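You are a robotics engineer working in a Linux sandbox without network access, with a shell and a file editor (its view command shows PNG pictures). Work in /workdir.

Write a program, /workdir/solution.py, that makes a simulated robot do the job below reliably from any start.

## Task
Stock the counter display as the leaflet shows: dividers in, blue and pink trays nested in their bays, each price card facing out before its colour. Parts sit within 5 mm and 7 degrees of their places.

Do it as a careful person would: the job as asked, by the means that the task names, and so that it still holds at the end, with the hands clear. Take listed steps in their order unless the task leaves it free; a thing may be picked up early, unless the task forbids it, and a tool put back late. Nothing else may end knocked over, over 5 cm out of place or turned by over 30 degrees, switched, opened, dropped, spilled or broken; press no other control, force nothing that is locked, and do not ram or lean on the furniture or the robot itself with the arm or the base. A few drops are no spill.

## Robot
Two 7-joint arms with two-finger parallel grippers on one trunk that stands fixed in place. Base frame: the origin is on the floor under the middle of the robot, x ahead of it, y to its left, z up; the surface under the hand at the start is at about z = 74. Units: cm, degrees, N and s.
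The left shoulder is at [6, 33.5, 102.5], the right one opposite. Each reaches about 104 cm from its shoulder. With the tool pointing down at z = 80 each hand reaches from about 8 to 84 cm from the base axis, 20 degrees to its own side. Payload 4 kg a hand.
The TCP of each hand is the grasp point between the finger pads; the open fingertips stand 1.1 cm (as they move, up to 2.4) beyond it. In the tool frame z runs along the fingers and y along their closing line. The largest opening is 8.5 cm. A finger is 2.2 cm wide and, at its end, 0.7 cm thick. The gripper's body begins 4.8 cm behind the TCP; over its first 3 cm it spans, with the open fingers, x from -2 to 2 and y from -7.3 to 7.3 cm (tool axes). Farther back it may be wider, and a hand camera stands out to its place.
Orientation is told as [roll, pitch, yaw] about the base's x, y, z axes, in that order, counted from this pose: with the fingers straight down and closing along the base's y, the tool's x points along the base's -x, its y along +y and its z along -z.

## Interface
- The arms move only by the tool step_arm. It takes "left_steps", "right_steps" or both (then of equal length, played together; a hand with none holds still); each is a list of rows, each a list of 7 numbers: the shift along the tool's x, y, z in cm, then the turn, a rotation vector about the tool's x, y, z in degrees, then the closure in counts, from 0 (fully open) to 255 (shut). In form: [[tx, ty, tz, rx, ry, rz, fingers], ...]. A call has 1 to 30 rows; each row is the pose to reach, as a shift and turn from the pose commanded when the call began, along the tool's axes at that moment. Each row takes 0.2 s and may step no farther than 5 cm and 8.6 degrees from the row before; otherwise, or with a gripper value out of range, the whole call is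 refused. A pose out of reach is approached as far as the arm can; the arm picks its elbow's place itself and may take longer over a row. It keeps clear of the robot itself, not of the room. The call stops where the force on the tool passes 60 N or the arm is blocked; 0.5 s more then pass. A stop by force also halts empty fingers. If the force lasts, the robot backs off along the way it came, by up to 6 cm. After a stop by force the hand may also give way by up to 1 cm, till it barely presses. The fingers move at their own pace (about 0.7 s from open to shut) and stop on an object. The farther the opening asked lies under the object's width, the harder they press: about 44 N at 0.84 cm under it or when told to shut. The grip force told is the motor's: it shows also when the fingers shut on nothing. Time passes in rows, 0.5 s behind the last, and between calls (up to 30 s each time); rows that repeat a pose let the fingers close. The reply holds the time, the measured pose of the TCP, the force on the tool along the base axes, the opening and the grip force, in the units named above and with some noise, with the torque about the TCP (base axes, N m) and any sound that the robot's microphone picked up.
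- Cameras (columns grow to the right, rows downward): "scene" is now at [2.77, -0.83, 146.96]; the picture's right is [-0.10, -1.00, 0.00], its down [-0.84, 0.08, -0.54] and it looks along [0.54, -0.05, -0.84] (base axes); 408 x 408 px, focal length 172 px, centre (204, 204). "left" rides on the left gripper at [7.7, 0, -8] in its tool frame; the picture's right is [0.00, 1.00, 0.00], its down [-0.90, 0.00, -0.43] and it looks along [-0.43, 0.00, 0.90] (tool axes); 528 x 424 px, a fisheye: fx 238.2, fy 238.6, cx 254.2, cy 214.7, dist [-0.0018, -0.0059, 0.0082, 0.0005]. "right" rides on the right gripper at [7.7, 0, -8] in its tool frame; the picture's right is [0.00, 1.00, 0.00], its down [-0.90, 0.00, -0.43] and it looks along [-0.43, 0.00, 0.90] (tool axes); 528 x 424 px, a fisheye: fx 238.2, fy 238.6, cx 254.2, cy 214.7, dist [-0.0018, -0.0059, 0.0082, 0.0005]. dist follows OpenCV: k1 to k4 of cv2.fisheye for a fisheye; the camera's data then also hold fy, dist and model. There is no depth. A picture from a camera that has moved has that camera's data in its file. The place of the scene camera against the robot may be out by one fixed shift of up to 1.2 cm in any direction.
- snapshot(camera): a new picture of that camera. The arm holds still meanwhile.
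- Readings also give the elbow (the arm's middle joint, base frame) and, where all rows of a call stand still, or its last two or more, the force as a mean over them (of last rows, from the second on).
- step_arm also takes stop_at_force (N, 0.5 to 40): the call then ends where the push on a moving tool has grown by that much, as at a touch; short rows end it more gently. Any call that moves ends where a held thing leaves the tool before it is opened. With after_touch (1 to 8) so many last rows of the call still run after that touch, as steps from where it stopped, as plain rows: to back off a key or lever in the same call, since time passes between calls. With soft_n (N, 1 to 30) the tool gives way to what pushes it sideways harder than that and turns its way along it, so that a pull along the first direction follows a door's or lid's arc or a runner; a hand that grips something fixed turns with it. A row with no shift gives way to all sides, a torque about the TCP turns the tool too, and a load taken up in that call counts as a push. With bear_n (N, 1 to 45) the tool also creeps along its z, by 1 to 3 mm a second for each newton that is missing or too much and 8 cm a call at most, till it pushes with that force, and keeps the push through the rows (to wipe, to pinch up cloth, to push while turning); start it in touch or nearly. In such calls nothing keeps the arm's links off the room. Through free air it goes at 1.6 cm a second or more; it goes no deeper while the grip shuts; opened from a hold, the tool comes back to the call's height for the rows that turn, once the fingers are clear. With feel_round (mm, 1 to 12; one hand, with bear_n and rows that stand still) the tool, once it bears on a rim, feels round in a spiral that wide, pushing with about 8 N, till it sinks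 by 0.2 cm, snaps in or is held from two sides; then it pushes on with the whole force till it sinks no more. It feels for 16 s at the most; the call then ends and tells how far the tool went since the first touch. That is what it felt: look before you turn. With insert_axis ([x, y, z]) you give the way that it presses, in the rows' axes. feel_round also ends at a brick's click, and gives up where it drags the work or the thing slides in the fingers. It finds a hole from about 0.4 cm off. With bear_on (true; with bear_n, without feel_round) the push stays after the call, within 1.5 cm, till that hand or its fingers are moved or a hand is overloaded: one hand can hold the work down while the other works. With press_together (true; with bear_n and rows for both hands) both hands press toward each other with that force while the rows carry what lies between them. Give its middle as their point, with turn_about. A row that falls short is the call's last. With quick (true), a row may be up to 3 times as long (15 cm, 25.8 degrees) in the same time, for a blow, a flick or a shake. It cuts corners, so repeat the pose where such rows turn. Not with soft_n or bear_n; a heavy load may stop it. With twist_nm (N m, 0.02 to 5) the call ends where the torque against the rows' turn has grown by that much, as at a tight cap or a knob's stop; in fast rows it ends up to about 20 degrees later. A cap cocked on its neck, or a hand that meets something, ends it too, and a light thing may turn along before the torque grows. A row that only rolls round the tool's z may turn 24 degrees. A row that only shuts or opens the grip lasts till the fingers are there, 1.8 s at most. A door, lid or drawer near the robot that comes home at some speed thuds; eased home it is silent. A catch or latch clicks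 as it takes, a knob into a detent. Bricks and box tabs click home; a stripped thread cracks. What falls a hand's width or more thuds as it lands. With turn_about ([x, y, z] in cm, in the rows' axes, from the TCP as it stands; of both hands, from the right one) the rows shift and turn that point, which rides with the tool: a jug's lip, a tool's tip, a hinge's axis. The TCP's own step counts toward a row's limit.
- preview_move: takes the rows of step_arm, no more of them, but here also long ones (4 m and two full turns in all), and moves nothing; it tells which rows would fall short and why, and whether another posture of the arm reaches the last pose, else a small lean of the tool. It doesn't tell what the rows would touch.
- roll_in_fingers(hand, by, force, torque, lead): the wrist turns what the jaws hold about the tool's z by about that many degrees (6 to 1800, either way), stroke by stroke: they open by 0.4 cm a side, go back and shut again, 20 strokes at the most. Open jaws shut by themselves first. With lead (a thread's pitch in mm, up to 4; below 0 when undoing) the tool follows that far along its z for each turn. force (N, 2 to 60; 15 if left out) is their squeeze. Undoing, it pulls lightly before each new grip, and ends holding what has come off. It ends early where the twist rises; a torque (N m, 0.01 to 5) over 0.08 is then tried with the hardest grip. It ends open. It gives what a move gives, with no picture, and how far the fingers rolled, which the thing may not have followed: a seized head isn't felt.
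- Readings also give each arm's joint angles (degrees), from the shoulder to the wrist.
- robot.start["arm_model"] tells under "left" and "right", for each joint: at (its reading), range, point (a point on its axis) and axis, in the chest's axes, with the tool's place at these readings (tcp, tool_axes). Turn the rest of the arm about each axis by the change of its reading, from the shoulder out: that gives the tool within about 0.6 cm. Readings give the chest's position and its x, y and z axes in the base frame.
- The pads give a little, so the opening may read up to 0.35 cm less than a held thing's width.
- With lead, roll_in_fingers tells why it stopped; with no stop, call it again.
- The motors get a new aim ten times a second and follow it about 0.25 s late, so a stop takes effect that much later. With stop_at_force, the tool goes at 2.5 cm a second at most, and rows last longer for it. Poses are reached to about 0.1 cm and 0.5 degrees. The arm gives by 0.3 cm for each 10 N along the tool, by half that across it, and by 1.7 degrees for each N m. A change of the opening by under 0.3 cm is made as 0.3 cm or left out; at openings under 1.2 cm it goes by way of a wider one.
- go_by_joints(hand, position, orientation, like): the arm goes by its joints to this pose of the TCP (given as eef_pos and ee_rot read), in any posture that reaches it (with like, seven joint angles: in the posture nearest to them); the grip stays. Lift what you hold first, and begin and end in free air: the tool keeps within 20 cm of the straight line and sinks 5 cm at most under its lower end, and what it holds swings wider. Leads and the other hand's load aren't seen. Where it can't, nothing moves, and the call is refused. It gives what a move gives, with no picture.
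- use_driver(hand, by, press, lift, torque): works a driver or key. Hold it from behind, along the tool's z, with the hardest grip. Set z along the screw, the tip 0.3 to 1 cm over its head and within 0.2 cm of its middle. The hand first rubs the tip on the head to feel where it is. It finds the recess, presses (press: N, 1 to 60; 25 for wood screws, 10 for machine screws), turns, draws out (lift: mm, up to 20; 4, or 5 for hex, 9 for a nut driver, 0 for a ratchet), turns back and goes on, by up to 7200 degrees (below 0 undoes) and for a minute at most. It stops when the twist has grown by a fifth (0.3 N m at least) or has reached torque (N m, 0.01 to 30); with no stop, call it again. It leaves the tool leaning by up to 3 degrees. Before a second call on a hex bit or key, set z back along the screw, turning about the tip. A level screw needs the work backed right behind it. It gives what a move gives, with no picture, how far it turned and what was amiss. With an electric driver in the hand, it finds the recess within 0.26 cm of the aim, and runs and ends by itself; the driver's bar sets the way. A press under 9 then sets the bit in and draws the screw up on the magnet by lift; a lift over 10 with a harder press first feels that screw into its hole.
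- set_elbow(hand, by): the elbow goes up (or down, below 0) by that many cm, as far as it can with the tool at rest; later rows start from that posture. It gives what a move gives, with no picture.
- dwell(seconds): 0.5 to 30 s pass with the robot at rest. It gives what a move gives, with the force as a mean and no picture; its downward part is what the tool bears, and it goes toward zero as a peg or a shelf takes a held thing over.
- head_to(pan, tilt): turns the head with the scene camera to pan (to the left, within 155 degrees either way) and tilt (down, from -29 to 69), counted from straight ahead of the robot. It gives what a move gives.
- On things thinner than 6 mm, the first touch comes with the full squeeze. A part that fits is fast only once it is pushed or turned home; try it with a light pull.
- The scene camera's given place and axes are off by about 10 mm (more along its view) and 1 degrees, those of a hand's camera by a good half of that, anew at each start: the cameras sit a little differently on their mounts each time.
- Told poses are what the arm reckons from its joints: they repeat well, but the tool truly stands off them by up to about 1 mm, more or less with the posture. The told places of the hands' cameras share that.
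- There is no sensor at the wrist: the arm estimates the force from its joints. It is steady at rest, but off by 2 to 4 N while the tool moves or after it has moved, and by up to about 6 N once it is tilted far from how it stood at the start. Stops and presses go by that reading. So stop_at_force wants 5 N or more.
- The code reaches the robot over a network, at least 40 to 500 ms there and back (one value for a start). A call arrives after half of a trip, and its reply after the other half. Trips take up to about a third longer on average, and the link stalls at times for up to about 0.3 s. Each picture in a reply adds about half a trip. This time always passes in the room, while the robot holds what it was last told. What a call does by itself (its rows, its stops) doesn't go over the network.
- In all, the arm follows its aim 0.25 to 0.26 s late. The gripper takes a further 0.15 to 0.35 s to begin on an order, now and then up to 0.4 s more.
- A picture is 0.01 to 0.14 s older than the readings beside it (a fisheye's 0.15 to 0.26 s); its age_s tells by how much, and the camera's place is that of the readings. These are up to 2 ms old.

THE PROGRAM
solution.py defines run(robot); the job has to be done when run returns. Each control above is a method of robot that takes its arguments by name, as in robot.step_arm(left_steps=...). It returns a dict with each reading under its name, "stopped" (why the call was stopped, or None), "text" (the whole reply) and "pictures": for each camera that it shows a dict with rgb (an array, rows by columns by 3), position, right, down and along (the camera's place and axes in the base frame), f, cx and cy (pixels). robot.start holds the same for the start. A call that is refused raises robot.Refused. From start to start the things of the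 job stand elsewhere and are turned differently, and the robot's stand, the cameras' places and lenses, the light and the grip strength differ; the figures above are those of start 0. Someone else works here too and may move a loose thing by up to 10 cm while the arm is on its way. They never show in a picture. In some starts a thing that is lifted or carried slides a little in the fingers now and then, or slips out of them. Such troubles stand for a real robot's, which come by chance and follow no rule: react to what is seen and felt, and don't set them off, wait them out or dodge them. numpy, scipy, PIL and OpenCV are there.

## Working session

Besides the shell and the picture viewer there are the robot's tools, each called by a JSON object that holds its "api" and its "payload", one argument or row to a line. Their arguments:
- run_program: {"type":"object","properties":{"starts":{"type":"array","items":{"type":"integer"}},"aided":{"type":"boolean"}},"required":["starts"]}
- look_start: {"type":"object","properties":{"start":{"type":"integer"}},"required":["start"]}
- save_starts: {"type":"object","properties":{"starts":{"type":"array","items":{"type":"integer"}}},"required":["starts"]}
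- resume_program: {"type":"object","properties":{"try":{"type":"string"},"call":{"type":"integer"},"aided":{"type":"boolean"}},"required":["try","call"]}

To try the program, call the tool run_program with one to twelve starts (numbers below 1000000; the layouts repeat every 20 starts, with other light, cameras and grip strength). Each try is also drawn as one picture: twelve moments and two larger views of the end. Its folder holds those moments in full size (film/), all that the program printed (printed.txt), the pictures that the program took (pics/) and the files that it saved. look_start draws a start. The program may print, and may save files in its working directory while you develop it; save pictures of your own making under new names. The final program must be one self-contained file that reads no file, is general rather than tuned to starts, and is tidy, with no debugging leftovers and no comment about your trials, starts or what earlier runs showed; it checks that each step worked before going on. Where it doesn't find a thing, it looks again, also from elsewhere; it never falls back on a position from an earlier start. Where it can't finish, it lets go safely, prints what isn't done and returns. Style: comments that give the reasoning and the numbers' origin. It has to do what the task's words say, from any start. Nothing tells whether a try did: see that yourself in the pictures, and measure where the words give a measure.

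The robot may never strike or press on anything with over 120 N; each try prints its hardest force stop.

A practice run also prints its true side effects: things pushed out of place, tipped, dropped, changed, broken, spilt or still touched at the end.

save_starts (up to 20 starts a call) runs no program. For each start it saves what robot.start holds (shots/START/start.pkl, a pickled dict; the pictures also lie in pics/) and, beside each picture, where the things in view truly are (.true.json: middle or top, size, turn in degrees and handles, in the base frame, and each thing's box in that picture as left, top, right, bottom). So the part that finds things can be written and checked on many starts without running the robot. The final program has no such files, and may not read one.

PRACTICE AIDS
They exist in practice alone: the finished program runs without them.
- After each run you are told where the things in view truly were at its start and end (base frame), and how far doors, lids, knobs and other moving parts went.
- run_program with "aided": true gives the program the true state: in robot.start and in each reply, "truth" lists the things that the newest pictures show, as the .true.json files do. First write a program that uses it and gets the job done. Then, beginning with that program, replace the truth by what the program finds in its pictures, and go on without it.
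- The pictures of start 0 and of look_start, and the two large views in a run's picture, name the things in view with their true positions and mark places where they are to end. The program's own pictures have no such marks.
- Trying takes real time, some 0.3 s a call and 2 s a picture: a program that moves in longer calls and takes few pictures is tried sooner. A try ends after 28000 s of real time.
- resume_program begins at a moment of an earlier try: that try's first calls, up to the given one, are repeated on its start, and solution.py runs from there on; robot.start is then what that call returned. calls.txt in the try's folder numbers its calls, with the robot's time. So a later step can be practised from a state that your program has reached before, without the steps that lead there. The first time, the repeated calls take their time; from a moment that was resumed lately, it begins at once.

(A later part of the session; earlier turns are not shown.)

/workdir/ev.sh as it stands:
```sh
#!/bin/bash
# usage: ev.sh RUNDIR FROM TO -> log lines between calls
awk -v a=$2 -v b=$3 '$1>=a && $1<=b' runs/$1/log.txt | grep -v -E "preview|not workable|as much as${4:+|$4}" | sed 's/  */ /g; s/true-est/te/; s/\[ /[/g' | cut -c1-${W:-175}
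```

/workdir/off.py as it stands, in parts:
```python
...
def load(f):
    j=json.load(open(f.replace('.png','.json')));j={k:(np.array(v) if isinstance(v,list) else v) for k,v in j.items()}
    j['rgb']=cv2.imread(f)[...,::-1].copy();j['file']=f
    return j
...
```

{"api": "run_program", "payload": {
  "starts": [202,203,204,205,206,210,217,200,218,201,207,209]
}}

```text
start 202: the program ran to its end; ended at 838 s after 447 calls; force stops 0; side effects: none; picture: runs/019_start202/film.png
truly, at the start (base frame, cm): shelf divider middle [25.4, 2.1, 76.5], turned 90.0 degrees; shelf divider middle [29.6, 1.3, 76.5], turned -87.0 degrees; shelf divider middle [34.1, 2.0, 76.5], turned -91.0 degrees; snack tray middle [54.9, 25.5, 75.9], turned -93.0 degrees; snack tray middle [41.7, -43.1, 75.9], turned 178.0 degrees; snack tray middle [33.4, 45.8, 75.9], turned 92.0 degrees; snack tray middle [61.5, -21.2, 75.9], turned -81.0 degrees; snack tray middle [34.6, 28.1, 75.9], turned -74.0 degrees; snack tray middle [33.6, -24.6, 75.9], turned -75.0 degrees; snack tray middle [59.6, 52.5, 75.9], turned -66.0 degrees; price card middle [66.1, -34.3, 77.1], turned -67.0 degrees; price card middle [61.5, -36.2, 77.1], turned -67.0 degrees; counter display middle [47.7, 3.0, 79.0], turned -90.0 degrees; ticket block middle [63.8, -35.3, 75.0], turned -67.0 degrees; leaflet middle [78.4, 10.6, 87.3], turned -97.0 degrees
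truly, at the end (base frame, cm): shelf divider middle [48.0, -9.8, 78.7], turned 0.0 degrees; shelf divider middle [48.0, 15.8, 78.7], turned 0.0 degrees; shelf divider middle [48.1, 3.0, 78.7], turned -180.0 degrees; snack tray middle [48.0, 9.4, 79.2], turned -90.0 degrees; snack tray middle [48.0, 9.4, 78.1], turned -91.0 degrees; snack tray middle [48.0, 9.4, 78.7], turned -90.0 degrees; snack tray middle [48.1, 9.4, 79.8], turned -90.0 degrees; snack tray middle [48.0, -3.4, 78.7], turned -90.0 degrees; snack tray middle [48.0, -3.4, 78.1], turned 90.0 degrees; snack tray middle [48.0, -3.4, 79.2], turned -90.0 degrees; price card middle [37.9, 9.5, 76.9], turned -90.0 degrees; price card middle [38.0, -3.3, 76.9], turned -90.0 degrees
The display is stocked.

start 203: the program ran to its end; ended at 865 s after 457 calls; force stops 0; side effects: none; picture: runs/019_start203/film.png
truly, at the start (base frame, cm): shelf divider middle [21.8, -14.3, 76.5], turned -90.0 degrees; shelf divider middle [25.7, -17.1, 76.5], turned -87.0 degrees; shelf divider middle [32.7, -19.6, 76.5], turned -85.0 degrees; snack tray middle [54.1, 7.8, 75.9], turned -87.0 degrees; snack tray middle [32.4, -62.6, 75.9], turned 9.0 degrees; snack tray middle [40.0, 31.3, 75.9], turned -169.0 degrees; snack tray middle [54.2, -41.1, 75.9], turned -89.0 degrees; snack tray middle [29.8, 6.8, 75.9], turned -89.0 degrees; snack tray middle [32.3, -42.4, 75.9], turned -70.0 degrees; snack tray middle [71.9, 26.1, 75.9], turned 154.0 degrees; price card middle [64.2, -55.7, 77.1], turned -114.0 degrees; price card middle [59.6, -53.7, 77.1], turned -114.0 degrees; counter display middle [47.7, -17.0, 79.0], turned -90.0 degrees; leaflet middle [77.5, -12.1, 87.3], turned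 -99.0 degrees; ticket block middle [61.9, -54.7, 75.0], turned -114.0 degrees
truly, at the end (base frame, cm): shelf divider middle [48.1, -17.0, 78.7], turned -180.0 degrees; shelf divider middle [48.0, -4.2, 78.7], turned -180.0 degrees; shelf divider middle [48.1, -29.8, 78.7], turned 0.0 degrees; snack tray middle [48.0, -10.6, 78.7], turned -90.0 degrees; snack tray middle [48.0, -10.6, 79.2], turned 90.0 degrees; snack tray middle [48.0, -10.6, 78.1], turned -90.0 degrees; snack tray middle [48.0, -10.6, 79.8], turned -90.0 degrees; snack tray middle [47.8, -23.4, 78.1], turned 90.0 degrees; snack tray middle [47.9, -23.4, 79.2], turned 90.0 degrees; snack tray middle [47.9, -23.4, 78.7], turned 90.0 degrees; price card middle [38.0, -10.5, 76.9], turned -90.0 degrees; price card middle [38.0, -23.5, 76.9], turned -90.0 degrees
The display is stocked.

start 204: the program ran to its end; ended at 824 s after 446 calls; force stops 0; side effects: none; picture: runs/019_start204/film.png
truly, at the start (base frame, cm): shelf divider middle [31.2, -18.6, 76.5], turned -91.0 degrees; shelf divider middle [36.8, 0.0, 76.5], turned -84.0 degrees; shelf divider middle [43.0, -6.6, 76.5], turned -79.0 degrees; snack tray middle [63.0, 24.4, 75.9], turned -108.0 degrees; snack tray middle [51.1, -49.3, 75.9], turned 100.0 degrees; snack tray middle [44.2, 43.1, 75.9], turned 20.0 degrees; snack tray middle [64.3, -28.6, 75.9], turned -90.0 degrees; snack tray middle [38.9, 22.3, 75.9], turned -84.0 degrees; snack tray middle [43.6, -26.6, 75.9], turned -95.0 degrees; snack tray middle [73.0, 44.4, 75.9], turned -174.0 degrees; price card middle [74.8, -41.3, 77.1], turned -91.0 degrees; price card middle [69.8, -41.2, 77.1], turned -91.0 degrees; counter display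 middle [57.7, -2.0, 79.0], turned -90.0 degrees
truly, at the end (base frame, cm): shelf divider middle [58.0, 10.8, 78.7], turned 0.0 degrees; shelf divider middle [58.0, -2.0, 78.7], turned 0.0 degrees; shelf divider middle [58.0, -14.8, 78.7], turned 0.0 degrees; snack tray middle [58.0, 4.2, 79.8], turned -90.0 degrees; snack tray middle [58.0, 4.3, 78.7], turned 90.0 degrees; snack tray middle [58.0, 4.3, 78.1], turned 90.0 degrees; snack tray middle [58.0, 4.2, 79.2], turned -90.0 degrees; snack tray middle [58.0, -8.5, 78.1], turned 90.0 degrees; snack tray middle [58.0, -8.5, 78.7], turned -90.0 degrees; snack tray middle [58.0, -8.4, 79.2], turned -90.0 degrees; price card middle [47.9, 4.4, 76.9], turned -90.0 degrees; price card middle [47.9, -8.3, 76.9], turned -90.0 degrees
The display is stocked.

start 205: the program ran to its end; ended at 29 s after 16 calls; force stops 0; side effects: none; picture: runs/019_start205/film.png
truly, at the start (base frame, cm): shelf divider middle [29.2, -0.1, 76.5], turned 91.0 degrees; shelf divider middle [33.3, 0.5, 76.5], turned -94.0 degrees; shelf divider middle [38.6, 5.1, 76.5], turned -83.0 degrees; snack tray middle [65.1, 27.0, 75.9], turned -89.0 degrees; snack tray middle [43.4, -43.8, 75.9], turned 97.0 degrees; snack tray middle [37.2, 51.1, 75.9], turned -21.0 degrees; snack tray middle [61.3, -21.0, 75.9], turned -89.0 degrees; snack tray middle [40.5, 27.7, 75.9], turned 86.0 degrees; snack tray middle [43.4, -19.3, 75.9], turned 84.0 degrees; snack tray middle [72.0, 42.5, 75.9], turned 172.0 degrees; price card middle [71.0, -33.3, 77.1], turned -66.0 degrees; price card middle [66.5, -35.4, 77.1], turned -66.0 degrees; counter display middle [52.7, 3.0, 79.0], turned -90.0 degrees; leaflet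 middle [81.7, -5.9, 87.3], turned -92.0 degrees; ticket block middle [68.8, -34.3, 75.0], turned -66.0 degrees
truly, at the end (base frame, cm): shelf divider middle [29.2, -0.1, 76.5], turned 91.0 degrees; shelf divider middle [33.3, 0.5, 76.5], turned -94.0 degrees; shelf divider middle [38.6, 5.1, 76.5], turned -83.0 degrees; snack tray middle [65.1, 27.0, 75.9], turned -89.0 degrees; snack tray middle [43.4, -43.8, 75.9], turned 97.0 degrees; snack tray middle [37.2, 51.1, 75.9], turned -21.0 degrees; snack tray middle [61.3, -21.0, 75.9], turned -89.0 degrees; snack tray middle [40.5, 27.7, 75.9], turned 86.0 degrees; snack tray middle [43.4, -19.3, 75.9], turned 84.0 degrees; snack tray middle [72.0, 42.5, 75.9], turned 172.0 degrees; price card middle [71.0, -33.3, 77.1], turned -66.0 degrees; price card middle [66.5, -35.4, 77.1], turned -66.0 degrees; counter display middle [52.7, 3.0, 79.0], turned -90.0 degrees
Stopping: no clear way for the left hand
no clear way for the left hand
Not done: divider, divider, divider, blue tray, pink tray, blue tray, pink tray, blue tray, pink tray, blue tray, blue card, pink card

start 206: the program ran to its end; ended at 926 s after 503 calls; force stops 0; side effects: none; picture: runs/019_start206/film.png
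truly, at the start (base frame, cm): shelf divider middle [38.5, 19.1, 76.5], turned 92.0 degrees; shelf divider middle [43.4, -1.4, 76.5], turned -83.0 degrees; shelf divider middle [49.3, 3.3, 76.5], turned -86.0 degrees; snack tray middle [69.9, 27.1, 75.9], turned -82.0 degrees; snack tray middle [56.2, -49.5, 75.9], turned -96.0 degrees; snack tray middle [59.2, 46.4, 75.9], turned -161.0 degrees; snack tray middle [71.5, -23.8, 75.9], turned 105.0 degrees; snack tray middle [49.8, 25.2, 75.9], turned -86.0 degrees; snack tray middle [51.7, -29.5, 75.9], turned 158.0 degrees; snack tray middle [77.5, 47.4, 75.9], turned 37.0 degrees; price card middle [76.3, -38.1, 77.1], turned -80.0 degrees; price card middle [71.4, -38.9, 77.1], turned -80.0 degrees; counter display middle [62.7, 3.0, 79.0], turned -90.0 degrees
truly, at the end (base frame, cm): shelf divider middle [63.0, 3.0, 78.7], turned 180.0 degrees; shelf divider middle [63.0, -9.8, 78.7], turned 0.0 degrees; shelf divider middle [63.0, 15.9, 78.7], turned 0.0 degrees; snack tray middle [62.9, 9.5, 79.2], turned -90.0 degrees; snack tray middle [62.9, 9.5, 79.8], turned 90.0 degrees; snack tray middle [62.9, 9.4, 78.1], turned -90.0 degrees; snack tray middle [62.9, 9.4, 78.7], turned 90.0 degrees; snack tray middle [63.0, -3.4, 78.7], turned -90.0 degrees; snack tray middle [63.0, -3.4, 78.1], turned 90.0 degrees; snack tray middle [63.0, -3.4, 79.2], turned 90.0 degrees; price card middle [53.1, 9.5, 76.9], turned -90.0 degrees; price card middle [53.1, -3.5, 76.9], turned -90.0 degrees
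the blue card slipped out of the fingers; looking again
The display is stocked.

start 210: the program ran to its end; ended at 957 s after 516 calls; force stops 0; side effects: none; picture: runs/019_start210/film.png
truly, at the start (base frame, cm): shelf divider middle [32.5, -3.7, 76.5], turned -77.0 degrees; shelf divider middle [39.2, 0.8, 76.5], turned -88.0 degrees; shelf divider middle [44.0, 1.0, 76.5], turned -87.0 degrees; snack tray middle [68.6, 22.3, 75.9], turned -93.0 degrees; snack tray middle [48.3, -48.0, 75.9], turned -53.0 degrees; snack tray middle [40.6, 44.9, 75.9], turned -78.0 degrees; snack tray middle [65.1, -24.7, 75.9], turned -91.0 degrees; snack tray middle [49.2, 24.2, 75.9], turned -87.0 degrees; snack tray middle [45.7, -30.8, 75.9], turned -96.0 degrees; snack tray middle [61.5, 41.8, 75.9], turned 56.0 degrees; price card middle [66.6, -41.9, 77.1], turned -94.0 degrees; price card middle [61.6, -41.6, 77.1], turned -94.0 degrees; counter display middle [57.7, -2.0, 79.0], turned -90.0 degrees; ticket block middle [64.1, -41.7, 75.0], turned -94.0 degrees
truly, at the end (base frame, cm): shelf divider middle [58.0, -14.8, 78.7], turned 0.0 degrees; shelf divider middle [58.0, -2.0, 78.7], turned 0.0 degrees; shelf divider middle [58.1, 10.8, 78.7], turned 0.0 degrees; snack tray middle [57.8, 4.4, 79.2], turned -91.0 degrees; snack tray middle [57.8, 4.4, 78.1], turned -91.0 degrees; snack tray middle [57.8, 4.4, 78.7], turned 89.0 degrees; snack tray middle [57.9, 4.4, 79.8], turned -91.0 degrees; snack tray middle [58.1, -8.4, 78.7], turned -90.0 degrees; snack tray middle [58.1, -8.4, 78.1], turned -90.0 degrees; snack tray middle [58.1, -8.4, 79.2], turned 90.0 degrees; price card middle [39.1, 3.0, 74.1], turned -148.0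 degrees; price card middle [61.6, -41.6, 77.1], turned -94.0 degrees
the pink tray slipped out of the fingers; looking again
the blue card slipped out of the fingers; looking again
no blue card can be taken; looking again
Stopping: no blue card can be taken
Not done: blue card, pink card

start 217: the program ran to its end; ended at 30 s after 17 calls; force stops 0; side effects: none; picture: runs/019_start217/film.png
truly, at the start (base frame, cm): shelf divider middle [23.5, -1.6, 76.5], turned -90.0 degrees; shelf divider middle [30.4, -9.5, 76.5], turned -107.0 degrees; shelf divider middle [23.8, 20.3, 76.5], turned 101.0 degrees; snack tray middle [59.5, 20.6, 75.9], turned -78.0 degrees; snack tray middle [39.6, -53.8, 75.9], turned 164.0 degrees; snack tray middle [38.8, 35.7, 75.9], turned 159.0 degrees; snack tray middle [54.8, -31.2, 75.9], turned -87.0 degrees; snack tray middle [36.7, 17.4, 75.9], turned -93.0 degrees; snack tray middle [36.0, -30.8, 75.9], turned -103.0 degrees; snack tray middle [63.8, 39.0, 75.9], turned -15.0 degrees; price card middle [56.3, -46.3, 77.1], turned -128.0 degrees; price card middle [52.3, -43.2, 77.1], turned -128.0 degrees; counter display middle [47.7, -7.0, 79.0], turned -90.0 degrees; leaflet middle [77.4, -19.0, 87.3], turned -93.0 degrees
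truly, at the end (base frame, cm): shelf divider middle [23.5, -1.6, 76.5], turned -90.0 degrees; shelf divider middle [30.4, -9.5, 76.5], turned -107.0 degrees; shelf divider middle [23.8, 20.3, 76.5], turned 101.0 degrees; snack tray middle [59.5, 20.6, 75.9], turned -78.0 degrees; snack tray middle [39.6, -53.8, 75.9], turned 164.0 degrees; snack tray middle [38.8, 35.7, 75.9], turned 159.0 degrees; snack tray middle [54.8, -31.2, 75.9], turned -87.0 degrees; snack tray middle [36.7, 17.4, 75.9], turned -93.0 degrees; snack tray middle [36.0, -30.8, 75.9], turned -103.0 degrees; snack tray middle [63.8, 39.0, 75.9], turned -15.0 degrees; price card middle [56.3, -46.3, 77.1], turned -128.0 degrees; price card middle [52.3, -43.2, 77.1], turned -128.0 degrees; ticket block middle [54.3, -44.8, 75.0], turned -128.0 degrees
Stopping: no clear way for the left hand
no clear way for the left hand
Not done: divider, divider, divider, blue tray, pink tray, blue tray, pink tray, blue tray, pink tray, blue tray, blue card, pink card

start 200: the program ran to its end; ended at 988 s after 480 calls; force stops 0; side effects: none; picture: runs/019_start200/film.png
truly, at the start (base frame, cm): shelf divider middle [39.9, -13.1, 76.5], turned -90.0 degrees; shelf divider middle [44.5, -5.4, 76.5], turned -89.0 degrees; shelf divider middle [48.9, -2.7, 76.5], turned -85.0 degrees; snack tray middle [70.6, 18.1, 75.9], turned 92.0 degrees; snack tray middle [48.3, -47.3, 75.9], turned 69.0 degrees; snack tray middle [53.1, 36.3, 75.9], turned 124.0 degrees; snack tray middle [78.3, -30.6, 75.9], turned -102.0 degrees; snack tray middle [50.0, 18.9, 75.9], turned -101.0 degrees; snack tray middle [47.5, -30.8, 75.9], turned -81.0 degrees; snack tray middle [79.6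, 36.7, 75.9], turned 91.0 degrees; price card middle [82.5, -46.9, 77.1], turned -88.0 degrees; price card middle [77.5, -47.0, 77.1], turned -88.0 degrees; counter display middle [62.7, -7.0, 79.0], turned -90.0 degrees
truly, at the end (base frame, cm): shelf divider middle [63.1, -19.8, 78.7], turned 0.0 degrees; shelf divider middle [63.0, 5.8, 78.7], turned -180.0 degrees; shelf divider middle [63.1, -6.9, 78.7], turned 180.0 degrees; snack tray middle [63.1, -0.8, 79.2], turned 89.0 degrees; snack tray middle [63.1, -0.8, 79.8], turned -91.0 degrees; snack tray middle [63.1, -0.8, 78.1], turned 89.0 degrees; snack tray middle [63.1, -0.8, 78.7], turned -91.0 degrees; snack tray middle [63.1, -13.2, 78.7], turned -90.0 degrees; snack tray middle [63.1, -13.2, 78.1], turned 90.0 degrees; snack tray middle [63.1, -13.2, 79.2], turned 90.0 degrees; price card middle [53.0, -0.5, 76.9], turned -90.0 degrees; price card middle [53.1, -13.4, 76.9], turned -90.0 degrees
the divider slipped out of the fingers; looking again
the divider is not where it was; looking again
The display is stocked.

start 218: the program ran to its end; ended at 975 s after 561 calls; force stops 0; side effects: none; picture: runs/019_start218/film.png
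truly, at the start (base frame, cm): shelf divider middle [38.9, -12.7, 76.5], turned -89.0 degrees; shelf divider middle [45.1, -14.5, 76.5], turned -90.0 degrees; shelf divider middle [49.0, -10.2, 76.5], turned -93.0 degrees; snack tray middle [70.2, 12.0, 75.9], turned -85.0 degrees; snack tray middle [51.5, -59.7, 75.9], turned -127.0 degrees; snack tray middle [47.1, 31.5, 75.9], turned 48.0 degrees; snack tray middle [69.3, -35.8, 75.9], turned -96.0 degrees; snack tray middle [48.4, 11.8, 75.9], turned -77.0 degrees; snack tray middle [50.2, -40.0, 75.9], turned -10.0 degrees; snack tray middle [73.6, 33.1, 75.9], turned 29.0 degrees; price card middle [70.0, -49.8, 77.1], turned -70.0 degrees; price card middle [65.3, -51.5, 77.1], turned -70.0 degrees; counter display middle [62.7, -12.0, 79.0], turned -90.0 degrees; ticket block middle [67.7, -50.7, 75.0], turned -70.0 degrees
truly, at the end (base frame, cm): shelf divider middle [63.1, -24.7, 78.7], turned 0.0 degrees; shelf divider middle [63.1, -12.0, 78.7], turned 0.0 degrees; shelf divider middle [63.0, 0.9, 78.7], turned 0.0 degrees; snack tray middle [63.1, -5.5, 78.7], turned -90.0 degrees; snack tray middle [63.1, -5.5, 79.2], turned -90.0 degrees; snack tray middle [63.0, -5.5, 78.1], turned -90.0 degrees; snack tray middle [63.1, -5.5, 79.8], turned -90.0 degrees; snack tray middle [62.9, -18.3, 78.1], turned -90.0 degrees; snack tray middle [62.9, -18.3, 79.2], turned -90.0 degrees; price card middle [53.0, -5.5, 76.9], turned -90.0 degrees; price card middle [57.9, -42.7, 74.1], turned -110.0 degrees
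the divider slipped out of the fingers; looking again
the blue tray slipped out of the fingers; looking again
the pink card slipped out of the fingers; looking again
no pink card can be taken; looking again
Stopping: no pink card can be taken
Not done: pink card

start 201: the program ran to its end; ended at 920 s after 462 calls; force stops 0; side effects: none; picture: runs/019_start201/film.png
truly, at the start (base frame, cm): shelf divider middle [35.7, 8.4, 76.5], turned 71.0 degrees; shelf divider middle [34.9, -18.3, 76.5], turned -88.0 degrees; shelf divider middle [43.2, -18.8, 76.5], turned 101.0 degrees; snack tray middle [73.6, 13.0, 75.9], turned -83.0 degrees; snack tray middle [38.3, -54.7, 75.9], turned 177.0 degrees; snack tray middle [49.5, 31.2, 75.9], turned 104.0 degrees; snack tray middle [63.9, -34.7, 75.9], turned -92.0 degrees; snack tray middle [50.0, 15.4, 75.9], turned -82.0 degrees; snack tray middle [45.7, -37.5, 75.9], turned -78.0 degrees; snack tray middle [76.6, 30.0, 75.9], turned 60.0 degrees; price card middle [65.2, -48.4, 77.1], turned -68.0 degrees; price card middle [60.6, -50.2, 77.1], turned -68.0 degrees; counter display middle [57.7, -12.0, 79.0], turned -90.0 degrees; ticket block middle [62.9, -49.3, 75.0], turned -68.0 degrees; leaflet middle [87.8, -16.2, 87.3], turned -88.0 degrees
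truly, at the end (base frame, cm): shelf divider middle [58.0, -12.0, 78.7], turned 0.0 degrees; shelf divider middle [58.1, 0.8, 78.7], turned 0.0 degrees; shelf divider middle [58.0, -24.8, 78.7], turned 180.0 degrees; snack tray middle [58.0, -5.7, 78.1], turned -90.0 degrees; snack tray middle [58.0, -5.7, 79.2], turned -90.0 degrees; snack tray middle [58.0, -5.7, 78.7], turned 90.0 degrees; snack tray middle [58.1, -5.7, 79.8], turned -90.0 degrees; snack tray middle [58.0, -18.4, 78.1], turned -90.0 degrees; snack tray middle [58.0, -18.4, 78.7], turned -90.0 degrees; snack tray middle [58.0, -18.4, 79.2], turned 90.0 degrees; price card middle [48.0, -5.5, 76.9], turned -90.0 degrees; price card middle [48.0, -18.4, 76.9], turned -90.0 degrees
the fingers missed the blue tray; looking again
The display is stocked.

start 207: the program ran to its end; ended at 946 s after 503 calls; force stops 0; side effects: none; picture: runs/019_start207/film.png
truly, at the start (base frame, cm): shelf divider middle [22.2, -2.4, 76.5], turned 75.0 degrees; shelf divider middle [28.7, -14.9, 76.5], turned -89.0 degrees; shelf divider middle [34.2, -20.8, 76.5], turned -92.0 degrees; snack tray middle [61.0, 6.0, 75.9], turned -104.0 degrees; snack tray middle [42.5, -61.0, 75.9], turned 81.0 degrees; snack tray middle [37.9, 23.3, 75.9], turned 5.0 degrees; snack tray middle [50.0, -40.7, 75.9], turned -79.0 degrees; snack tray middle [35.8, 5.7, 75.9], turned -97.0 degrees; snack tray middle [31.1, -40.9, 75.9], turned -90.0 degrees; snack tray middle [66.1, 25.2, 75.9], turned -102.0 degrees; price card middle [62.0, -56.1, 77.1], turned -77.0 degrees; price card middle [57.1, -57.2, 77.1], turned -77.0 degrees; counter display middle [47.7, -17.0, 79.0], turned -90.0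 degrees; leaflet middle [79.5, -26.5, 87.3], turned -89.0 degrees; ticket block middle [59.5, -56.6, 75.0], turned -77.0 degrees
truly, at the end (base frame, cm): shelf divider middle [48.0, -29.8, 78.7], turned 0.0 degrees; shelf divider middle [48.1, -17.0, 78.7], turned -180.0 degrees; shelf divider middle [48.1, -4.2, 78.7], turned 180.0 degrees; snack tray middle [48.0, -10.5, 78.7], turned -90.0 degrees; snack tray middle [48.1, -10.5, 79.2], turned 90.0 degrees; snack tray middle [48.0, -10.5, 78.1], turned 90.0 degrees; snack tray middle [48.1, -10.5, 79.8], turned 90.0 degrees; snack tray middle [48.0, -23.3, 78.1], turned 91.0 degrees; snack tray middle [48.0, -23.3, 79.2], turned -89.0 degrees; snack tray middle [48.0, -23.3, 78.7], turned -89.0 degrees; price card middle [38.0, -10.5, 76.9], turned -90.0 degrees; price card middle [38.0, -23.3, 76.9], turned -90.0 degrees; ticket block middle [59.4, -56.6, 75.0], turned -77.0 degrees
the blue card is not where it was; looking again
The display is stocked.

start 209: the program ran to its end; ended at 850 s after 460 calls; force stops 0; side effects: none; picture: runs/019_start209/film.png
truly, at the start (base frame, cm): shelf divider middle [38.9, -15.4, 76.5], turned -93.0 degrees; shelf divider middle [44.7, -6.1, 76.5], turned -93.0 degrees; shelf divider middle [49.0, -6.9, 76.5], turned -92.0 degrees; snack tray middle [69.8, 19.7, 75.9], turned 173.0 degrees; snack tray middle [45.3, -50.0, 75.9], turned -27.0 degrees; snack tray middle [51.9, 39.7, 75.9], turned 116.0 degrees; snack tray middle [72.9, -31.4, 75.9], turned -96.0 degrees; snack tray middle [43.1, 16.5, 75.9], turned -11.0 degrees; snack tray middle [51.3, -33.5, 75.9], turned -88.0 degrees; snack tray middle [83.1, 41.5,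 75.9], turned 22.0 degrees; price card middle [63.7, -47.4, 77.1], turned -119.0 degrees; price card middle [59.4, -44.9, 77.1], turned -119.0 degrees; counter display middle [62.7, -7.0, 79.0], turned -90.0 degrees; ticket block middle [61.6, -46.1, 75.0], turned -119.0 degrees
truly, at the end (base frame, cm): shelf divider middle [63.0, -19.7, 78.7], turned 0.0 degrees; shelf divider middle [63.1, -7.0, 78.7], turned 0.0 degrees; shelf divider middle [62.9, 5.8, 78.7], turned 180.0 degrees; snack tray middle [63.1, -0.7, 78.7], turned 90.0 degrees; snack tray middle [63.1, -0.7, 79.2], turned 90.0 degrees; snack tray middle [63.1, -0.7, 78.1], turned 90.0 degrees; snack tray middle [63.1, -0.7, 79.8], turned -90.0 degrees; snack tray middle [63.0, -13.5, 78.1], turned 90.0 degrees; snack tray middle [63.0, -13.5, 78.7], turned -90.0 degrees; snack tray middle [63.0, -13.5, 79.2], turned -90.0 degrees; price card middle [52.9, -0.5, 76.9], turned -90.0 degrees; price card middle [53.0, -13.3, 76.9], turned -90.0 degrees
the blue tray slipped out of the fingers; looking again
The display is stocked.
```

```bash
cd /workdir && cat runs/019_start205/log.txt | cut -c1-260; cat runs/019_start217/log.txt | cut -c1-260; tail -8 runs/019_start205/calls.txt | cut -c1-200
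```

```text
  0     0  overview ((30, 16, 90), (55, 42, 35), (62, 30, 160), (32, 45, 180))
 14    24  calibrate [np.float64(0.0), np.float64(0.793932900397494)] display[52.88  3.05 74.    0.    0.    0.04] [array([0., 0., 0., 0., 0., 0.]), array([-0.36,  0.2 ,  0.46,  0.09, -0.  ,  0.06])]
 16    29  cpu 2.3473833180000003
  0     0  overview ((30, 16, 90), (55, 42, 35), (62, 30, 160), (32, 45, 180))
 15    24  calibrate [np.float64(0.0), np.float64(0.843755210343037)] display[47.96 -6.94 74.    0.    0.   -0.05] [array([0., 0., 0., 0., 0., 0.]), array([-0.5 ,  0.15,  0.06,  0.61,  0.87,  0.09])]
 17    30  cpu 2.32471245
9 14.0 s preview_move
10 19.3 s step_arm
11 19.7 s snapshot
12 20.1 s preview_move
13 23.8 s step_arm
14 24.0 s snapshot
15 26.2 s preview_move
16 29.3 s step_arm
```

```bash
cd /workdir && for s in 200 201 206 207 209 210 218; do echo "== $s"; grep -n -E "RAISED|!!.*(left the|slip|thud)" runs/019_start$s/log.txt | grep -v "as much" | cut -c1-230; done
```

```text
== 200
36:113   220      !! stopped in row 6 (right hand): the held thing left the tool; the commanded pose is now the [] time: 220.5 | left_eef_pos: [30.02, 43.97, 108.0] | left_ee_rot: [-0.1, -0.1, 120.1] | left_contact_force: [-0.3, -
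37:113   220    shift_part RAISED Trouble('the divider slipped out of the fingers')
38:113   220  carry_out RAISED Trouble('the divider slipped out of the fingers')
57:159   312  carry_out RAISED Trouble('the divider is not where it was')
== 201
60:168   315  carry_out RAISED Trouble('the fingers missed the blue tray')
== 206
149:382   689      !! stopped in row 5 (right hand): the held thing left the tool; the commanded pose is now the [] time: 689.4 | left_eef_pos: [29.94, 48.02, 107.99] | left_ee_rot: [0.0, 0.1, 119.9] | left_contact_force: [0.2, 1.
150:382   689    shift_part RAISED Trouble('the blue card slipped out of the fingers')
151:382   689  carry_out RAISED Trouble('the blue card slipped out of the fingers')
== 207
162:391   716  carry_out RAISED Trouble('the blue card is not where it was')
== 209
85:228   408    !! stopped in row 27 (left hand): the held thing left the tool; the commanded pose is now the [] time: 407.7 | left_eef_pos: [50.26, 10.67, 87.71] | left_ee_rot: [-28.1, -0.4, -165.7] | left_contact_force: [-0.5, 0
86:228   408  carry_out RAISED Trouble('the blue tray slipped out of the fingers')
== 210
122:322   597      !! stopped in row 7 (left hand): the held thing left the tool; the commanded pose is now the  [] time: 597.0 | left_eef_pos: [54.56, 46.25, 85.21] | left_ee_rot: [-28.3, 0.0, 55.9] | left_contact_force: [-2.2, 0
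123:322   597    shift_part RAISED Trouble('the pink tray slipped out of the fingers')
124:322   597  carry_out RAISED Trouble('the pink tray slipped out of the fingers')
157:411   772      !! stopped in row 8 (right hand): the held thing left the tool; the commanded pose is now the [] time: 772.3 | left_eef_pos: [33.24, 13.52, 96.24] | left_ee_rot: [-0.2, -33.0, -70.0] | left_contact_force: [-1.5,
158:411   772    shift_part RAISED Trouble('the blue card slipped out of the fingers')
159:411   772  carry_out RAISED Trouble('the blue card slipped out of the fingers')
176:514   952  choose RAISED Trouble('no blue card can be taken')
== 218
48:143   242      !! stopped in row 6 (right hand): the held thing left the tool; the commanded pose is now the [] time: 242.3 | left_eef_pos: [29.99, 43.93, 108.03] | left_ee_rot: [-0.2, 0.1, 119.9] | left_contact_force: [1.5, 1.
49:143   242    shift_part RAISED Trouble('the divider slipped out of the fingers')
50:143   242  carry_out RAISED Trouble('the divider slipped out of the fingers')
69:195   334    !! stopped in row 7 (left hand): the held thing left the tool; the commanded pose is now the  ['heard: thud'] time: 333.6 | left_eef_pos: [41.78, 34.44, 89.2] | left_ee_rot: [-28.4, -0.2, 28.0] | left_contact_force
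70:195   334  carry_out RAISED Trouble('the blue tray slipped out of the fingers')
178:456   806    !! stopped in row 9 (right hand): the held thing left the tool; the commanded pose is now the ['heard: thud'] time: 806.2 | left_eef_pos: [29.93, 43.98, 107.99] | left_ee_rot: [-0.1, 0.1, 120.2] | left_contact_for
179:456   806  carry_out RAISED Trouble('the pink card slipped out of the fingers')
196:559   969  choose RAISED Trouble('no pink card can be taken')
```

{"api": "save_starts", "payload": {
  "starts": [205,217]
}}

```text
shots/205: start.pkl, pics/000_scene.true.json, pics/000_right.true.json, pics/000_left.true.json
shots/217: start.pkl, pics/000_scene.true.json, pics/000_right.true.json, pics/000_left.true.json
```

```bash
cd /workdir && python3 - <<'E'
import pickle,numpy as np
np.set_printoptions(precision=1,suppress=True,linewidth=200)
for s in (205,217):
    t=pickle.load(open(f'runs/019_start{s}/trace.pkl','rb'))
    r=t[0][2];print(s,r['left_eef_pos'],r['left_ee_rot'],r['left_joint angles'],r['left_elbow']); print('   ',r['right_eef_pos'],r['right_joint angles'])
import glob
for f in sorted(glob.glob('shots/*/start.pkl'),key=lambda f:int(f.split('/')[1])):
    r=pickle.load(open(f,'rb'));print(f.split('/')[1],r['left_eef_pos'],r['left_joint angles'],'|',r['right_eef_pos'],r['right_joint angles'])
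E
```

```text
205 [46.33, 28.38, 102.68] [0.0, 0.0, 0.0] [155.6, -16.6, 143.6, 94.1, 10.2, 72.6, 166.0] [17.29, 36.3, 142.9]
    [52.66, -13.24, 101.55] [3.0, 32.7, -35.2, 73.4, 18.5, 79.4, 142.8]
217 [47.13, 26.92, 107.63] [0.0, 0.1, 0.2] [150.3, -18.5, 131.1, 85.3, 13.9, 82.6, 160.2] [18.0, 38.0, 142.51]
    [44.59, -11.28, 103.77] [6.4, 22.6, -33.8, 83.9, 12.6, 77.3, 139.1]
0 [42.94, 16.46, 109.19] [3.2, 14.7, -27.6, 82.7, 6.8, 84.2, 149.2] | [43.87, -13.78, 106.85] [-1.0, 20.2, -40.0, 82.7, 13.0, 81.9, 140.8]
1 [51.23, 18.18, 102.42] [-4.0, 28.2, -35.9, 79.0, 16.5, 78.0, 147.9] | [49.81, -21.7, 99.6] [-20.1, 32.4, -56.1, 87.0, 27.4, 75.2, 141.1]
2 [48.01, 40.35, 101.3] [25.0, 22.1, 50.1, 92.5, -17.6, 73.5, -151.9] | [45.28, -8.11, 103.82] [21.7, 23.1, -16.1, 79.9, 6.4, 77.9, 142.2]
3 [44.14, 12.9, 107.91] [6.9, 19.0, -29.8, 80.0, 9.4, 83.4, 143.5] | [45.47, -29.87, 109.23] [-44.7, 30.1, -81.3, 83.6, 29.8, 91.1, 145.4]
4 [49.37, 22.8, 100.06] [-14.2, 26.3, -41.4, 88.1, 18.0, 72.2, 150.3] | [44.17, -12.74, 103.89] [1.8, 21.8, -37.8, 85.7, 13.5, 77.1, 139.5]
5 [49.96, 38.23, 102.43] [35.7, 30.0, 68.2, 88.2, -28.0, 80.8, -145.7] | [43.73, -14.4, 108.24] [-1.8, 19.2, -39.8, 81.2, 12.2, 84.1, 142.2]
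6 [49.26, 38.75, 105.82] [33.7, 25.6, 64.3, 84.5, -23.0, 84.2, -149.4] | [44.72, -10.54, 107.18] [10.4, 21.5, -29.6, 78.0, 10.6, 83.1, 140.5]
7 [45.01, 9.39, 104.49] [14.1, 22.8, -25.6, 80.4, 9.8, 78.9, 140.1] | [46.88, -27.49, 100.92] [-39.4, 40.0, -82.9, 92.7, 40.0, 83.4, 133.1]
8 [48.77, 30.64, 105.77] [-39.6, 32.7, -72.9, 83.1, 31.1, 86.6, 147.7] | [45.26, -7.95, 104.56] [20.0, 23.3, -19.0, 78.6, 7.5, 79.3, 141.1]
9 [48.74, 24.0, 101.24] [-9.1, 22.1, -29.9, 88.5, 11.4, 72.4, 157.5] | [48.64, -24.47, 103.94] [-27.5, 29.7, -62.6, 84.8, 26.6, 81.3, 144.0]
10 [40.24, 22.28, 109.3] [-38.9, 34.9, -97.3, 89.4, 34.8, 94.6, 123.1] | [44.71, -10.55, 103.81] [8.0, 23.0, -32.9, 83.0, 12.6, 77.7, 138.6]
11 [41.99, 18.69, 108.44] [-1.7, 12.6, -29.6, 86.9, 6.4, 82.2, 152.0] | [50.24, -20.81, 104.61] [-16.5, 29.3, -52.7, 79.4, 23.2, 82.3, 144.4]
12 [50.2, 20.87, 99.17] [-17.0, 32.2, -52.6, 86.5, 26.1, 74.2, 141.5] | [42.88, -16.52, 106.82] [-8.9, 18.1, -45.0, 86.4, 12.8, 80.8, 143.3]
13 [52.64, 34.0, 98.98] [25.8, 27.5, 42.0, 87.3, -18.9, 72.4, -161.3] | [44.23, -12.42, 105.68] [2.0, 21.5, -38.4, 82.8, 13.4, 80.3, 139.4]
14 [43.74, 14.27, 108.52] [5.7, 17.4, -28.7, 80.8, 8.2, 83.9, 145.6] | [52.72, -24.49, 101.47] [-25.3, 38.4, -65.6, 80.2, 34.7, 83.1, 140.7]
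15 [41.97, 18.84, 109.39] [-1.4, 12.1, -28.8, 85.5, 5.9, 83.8, 152.5] | [48.98, -23.52, 106.7] [-27.2, 31.7, -68.1, 79.6, 29.2, 87.7, 141.2]
16 [43.37, 15.42, 109.13] [-3.1, 17.7, -39.2, 81.2, 10.9, 84.9, 144.1] | [48.79, -23.82, 107.27] [-27.7, 31.3, -68.5, 79.1, 29.0, 88.5, 141.6]
17 [49.07, 23.28, 100.5] [-9.3, 23.6, -32.0, 88.4, 12.8, 71.8, 155.5] | [52.71, -13.08, 99.9] [4.9, 32.7, -31.4, 75.5, 16.8, 76.3, 143.7]
18 [49.81, 21.74, 102.87] [-24.7, 36.5, -69.7, 82.7, 34.1, 84.1, 135.4] | [49.11, -23.3, 100.25] [-26.0, 33.7, -63.7, 88.2, 30.7, 77.2, 139.3]
19 [44.01, 13.34, 105.53] [3.7, 19.8, -33.6, 84.2, 11.0, 79.3, 142.2] | [45.37, -29.94, 106.28] [-45.7, 34.7, -85.8, 88.4, 34.6, 88.9, 140.1]
205 [46.33, 28.39, 102.67] [134.6, -47.6, 81.1, 94.7, 47.0, 93.4, 125.9] | [52.66, -13.24, 101.55] [3.0, 32.7, -35.2, 73.5, 18.5, 79.4, 142.8]
217 [47.11, 26.96, 107.62] [138.2, -44.5, 80.8, 85.6, 44.5, 99.6, 128.0] | [44.58, -11.28, 103.77] [6.4, 22.6, -33.8, 83.9, 12.6, 77.3, 139.1]
```

```bash
cd /workdir && W=150 ./ev.sh 019_start207 384 420 "shift"; echo; W=150 ./ev.sh 019_start200 108 180 "shift|held"; echo; W=150 ./ev.sh 019_start201 160 186 "shift|held"
```

```text
384 702 seated: [-0.05 -0.09 0.04 0.19 0.52 0.28] D [-0.01 -0.01 -0.04 -0. ] share 0.95/0.76 fits 1 est [0.07 6.5 4.08]
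384 702 filled [0.14 0.62]
388 710 choose (blue card[61.95 -56.05 74.84 -0.06 0.91 12.95], right, 0, place[-10.06 6.4 0.6 ], 4.81)
391 716 refit blue card[61.99 -56.04 74.84 -0.16 1.69 12.42] 1 share 0.50 
391 716 carry_out RAISED Trouble('the blue card is not where it was')
391 716 free_hand
391 716 review [61.99 -56.04 74.84]
403 736 refit pink card[57.02 -57.2 74.87 -0.23 2.39 12.43] 3 share 0.91 

109 212 refit divider[44.47 -5.43 73.91 0.02 -0.01 90.77] 1 share 1.00 
113 220 carry_out RAISED Trouble('the divider slipped out of the fingers')
113 220 free_hand
113 220 review [44.54 -5.44 80.91]
125 247 refit divider[48.97 -2.68 73.91 0. 0.02 95.05] 3 share 0.98 
125 247 refit divider[48.98 -2.69 73.91 0.01 -0. 95.07] 3 share 0.98 
127 247 choose (divider[48.98 -2.69 73.91 0.01 -0. 95.07], right, 25, place[0. 0. 2.2], 5.86)
130 255 refit divider[49. -2.77 73.91 0.02 0.01 95.17] 1 share 0.97 
145 283 short 0.0
151 293 seated: [0.02 0.05 -0.11 -0.05 -0.06 -0.06] D [-0.03 0.05 -0.06 -0.01] share 0.99/0.90 fits 1 est [0.05 0. 2.15]
151 293 filled [0.07 0.08]
155 302 choose (divider[48.97 -2.68 73.91 0. 0.02 95.05], left, 0, place[0. 12.8 2.2], 5.34)
159 312 refit divider[48.94 -2.54 73.91 0. 0.02 94.79] 1 share 0.04 
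159 312 carry_out RAISED Trouble('the divider is not where it was')
159 312 free_hand
159 312 review [48.94 -2.54 73.91]
171 340 refit divider[44.42 -5.71 73.93 0.19 0.18 90.87] 3 share 0.93 
175 348 choose (divider[44.42 -5.71 73.93 0.19 0.18 90.87], left, 25, place[0. 12.8 2.2], 4.89)
178 356 refit divider[44.49 -5.71 73.92 0.15 0.14 90.93] 1 share 0.99 

162 302 choose (blue tray[49.58 31.22 74. -0.01 0.07 13.75], left, 21, place[0. 6.4 2.2], 5.61)
165 309 refit blue tray[49.58 31.28 74.01 -0.07 0.11 13.71] 1 share 0.96 
168 315 carry_out RAISED Trouble('the fingers missed the blue tray')
168 315 free_hand
170 319 review [49.58 31.28 74.01]
180 337 refit pink tray[49.96 15.47 74.01 -0.07 0.1 7.52] 3 share 0.98 
180 337 refit blue tray[53.14 39.67 74. 0.16 -0.03 15.63] 3 share 0.99 
182 337 choose (blue tray[73.62 12.98 74. 0.1 -0.05 7.35], left, 7, place[0. 6.4 2.2], 5.62)
185 345 refit blue tray[73.61 12.91 74.02 0.1 -0.17 7.38] 1 share 0.99 
```

{"api": "save_starts", "payload": {
  "starts": [300,301,302,303,304,305,306,307,308,309,310,311,312,313,314,315,316,317,318,319]
}}

```text
shots/300: start.pkl, pics/000_scene.true.json, pics/000_right.true.json, pics/000_left.true.json
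shots/301: start.pkl, pics/000_scene.true.json, pics/000_right.true.json, pics/000_left.true.json
shots/302: start.pkl, pics/000_scene.true.json, pics/000_right.true.json, pics/000_left.true.json
shots/303: start.pkl, pics/000_scene.true.json, pics/000_right.true.json, pics/000_left.true.json
shots/304: start.pkl, pics/000_scene.true.json, pics/000_right.true.json, pics/000_left.true.json
shots/305: start.pkl, pics/000_scene.true.json, pics/000_right.true.json, pics/000_left.true.json
shots/306: start.pkl, pics/000_scene.true.json, pics/000_right.true.json, pics/000_left.true.json
shots/307: start.pkl, pics/000_scene.true.json, pics/000_right.true.json, pics/000_left.true.json
shots/308: start.pkl, pics/000_scene.true.json, pics/000_right.true.json, pics/000_left.true.json
shots/309: start.pkl, pics/000_scene.true.json, pics/000_right.true.json, pics/000_left.true.json
shots/310: start.pkl, pics/000_scene.true.json, pics/000_right.true.json, pics/000_left.true.json
shots/311: start.pkl, pics/000_scene.true.json, pics/000_right.true.json, pics/000_left.true.json
shots/312: start.pkl, pics/000_scene.true.json, pics/000_right.true.json, pics/000_left.true.json
shots/313: start.pkl, pics/000_scene.true.json, pics/000_right.true.json, pics/000_left.true.json
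shots/314: start.pkl, pics/000_scene.true.json, pics/000_right.true.json, pics/000_left.true.json
shots/315: start.pkl, pics/000_scene.true.json, pics/000_right.true.json, pics/000_left.true.json
shots/316: start.pkl, pics/000_scene.true.json, pics/000_right.true.json, pics/000_left.true.json
shots/317: start.pkl, pics/000_scene.true.json, pics/000_right.true.json, pics/000_left.true.json
shots/318: start.pkl, pics/000_scene.true.json, pics/000_right.true.json, pics/000_left.true.json
shots/319: start.pkl, pics/000_scene.true.json, pics/000_right.true.json, pics/000_left.true.json
```

{"api": "save_starts", "payload": {
  "starts": [320,321,322,323,324,325,326,327,328,329,330,331,332,333,334,335,336,337,338,339]
}}

```text
shots/320: start.pkl, pics/000_scene.true.json, pics/000_right.true.json, pics/000_left.true.json
shots/321: start.pkl, pics/000_scene.true.json, pics/000_right.true.json, pics/000_left.true.json
shots/322: start.pkl, pics/000_scene.true.json, pics/000_right.true.json, pics/000_left.true.json
shots/323: start.pkl, pics/000_scene.true.json, pics/000_right.true.json, pics/000_left.true.json
shots/324: start.pkl, pics/000_scene.true.json, pics/000_right.true.json, pics/000_left.true.json
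shots/325: start.pkl, pics/000_scene.true.json, pics/000_right.true.json, pics/000_left.true.json
shots/326: start.pkl, pics/000_scene.true.json, pics/000_right.true.json, pics/000_left.true.json
shots/327: start.pkl, pics/000_scene.true.json, pics/000_right.true.json, pics/000_left.true.json
shots/328: start.pkl, pics/000_scene.true.json, pics/000_right.true.json, pics/000_left.true.json
shots/329: start.pkl, pics/000_scene.true.json, pics/000_right.true.json, pics/000_left.true.json
shots/330: start.pkl, pics/000_scene.true.json, pics/000_right.true.json, pics/000_left.true.json
shots/331: start.pkl, pics/000_scene.true.json, pics/000_right.true.json, pics/000_left.true.json
shots/332: start.pkl, pics/000_scene.true.json, pics/000_right.true.json, pics/000_left.true.json
shots/333: start.pkl, pics/000_scene.true.json, pics/000_right.true.json, pics/000_left.true.json
shots/334: start.pkl, pics/000_scene.true.json, pics/000_right.true.json, pics/000_left.true.json
shots/335: start.pkl, pics/000_scene.true.json, pics/000_right.true.json, pics/000_left.true.json
shots/336: start.pkl, pics/000_scene.true.json, pics/000_right.true.json, pics/000_left.true.json
shots/337: start.pkl, pics/000_scene.true.json, pics/000_right.true.json, pics/000_left.true.json
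shots/338: start.pkl, pics/000_scene.true.json, pics/000_right.true.json, pics/000_left.true.json
shots/339: start.pkl, pics/000_scene.true.json, pics/000_right.true.json, pics/000_left.true.json
```

```bash
cd /workdir && python3 - <<'E'
import pickle,numpy as np,glob
J=[]
for f in sorted(glob.glob('shots/*/start.pkl'),key=lambda f:int(f.split('/')[1])):
    r=pickle.load(open(f,'rb'))
    for n in ('left','right'):
        j=r[n+'_joint angles'];J.append([*j,*r[n+'_eef_pos']])
        if abs(j[0])>60 or j[1]<5 or abs(j[2])>90 or j[5]<60 or abs(j[4])>60: print(f.split('/')[1],n,r[n+'_eef_pos'],j)
J=np.array(J);print(len(J));print(J.min(0));print(J.max(0))
print(r['arm_model']['left']['range'])
E
```

```text
10 left [40.24, 22.28, 109.3] [-38.9, 34.9, -97.3, 89.4, 34.8, 94.6, 123.1]
205 left [46.33, 28.39, 102.67] [134.6, -47.6, 81.1, 94.7, 47.0, 93.4, 125.9]
217 left [47.11, 26.96, 107.62] [138.2, -44.5, 80.8, 85.6, 44.5, 99.6, 128.0]
306 left [42.88, 33.39, 108.05] [-55.6, 34.1, -93.1, 90.0, 34.3, 91.7, 143.1]
124
[ -55.6   -47.6   -97.3    70.1   -30.6    68.7  -162.     37.36  -35.96
   98.95]
[138.2   46.9   81.1   94.7   47.    99.6  160.3   55.31  45.25 109.39]
[[-175.0, 175.0], [-126.0, 126.0], [-175.0, 175.0], [2.0, 145.0], [-175.0, 175.0], [-117.0, 117.0], [-175.0, 175.0]]
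```

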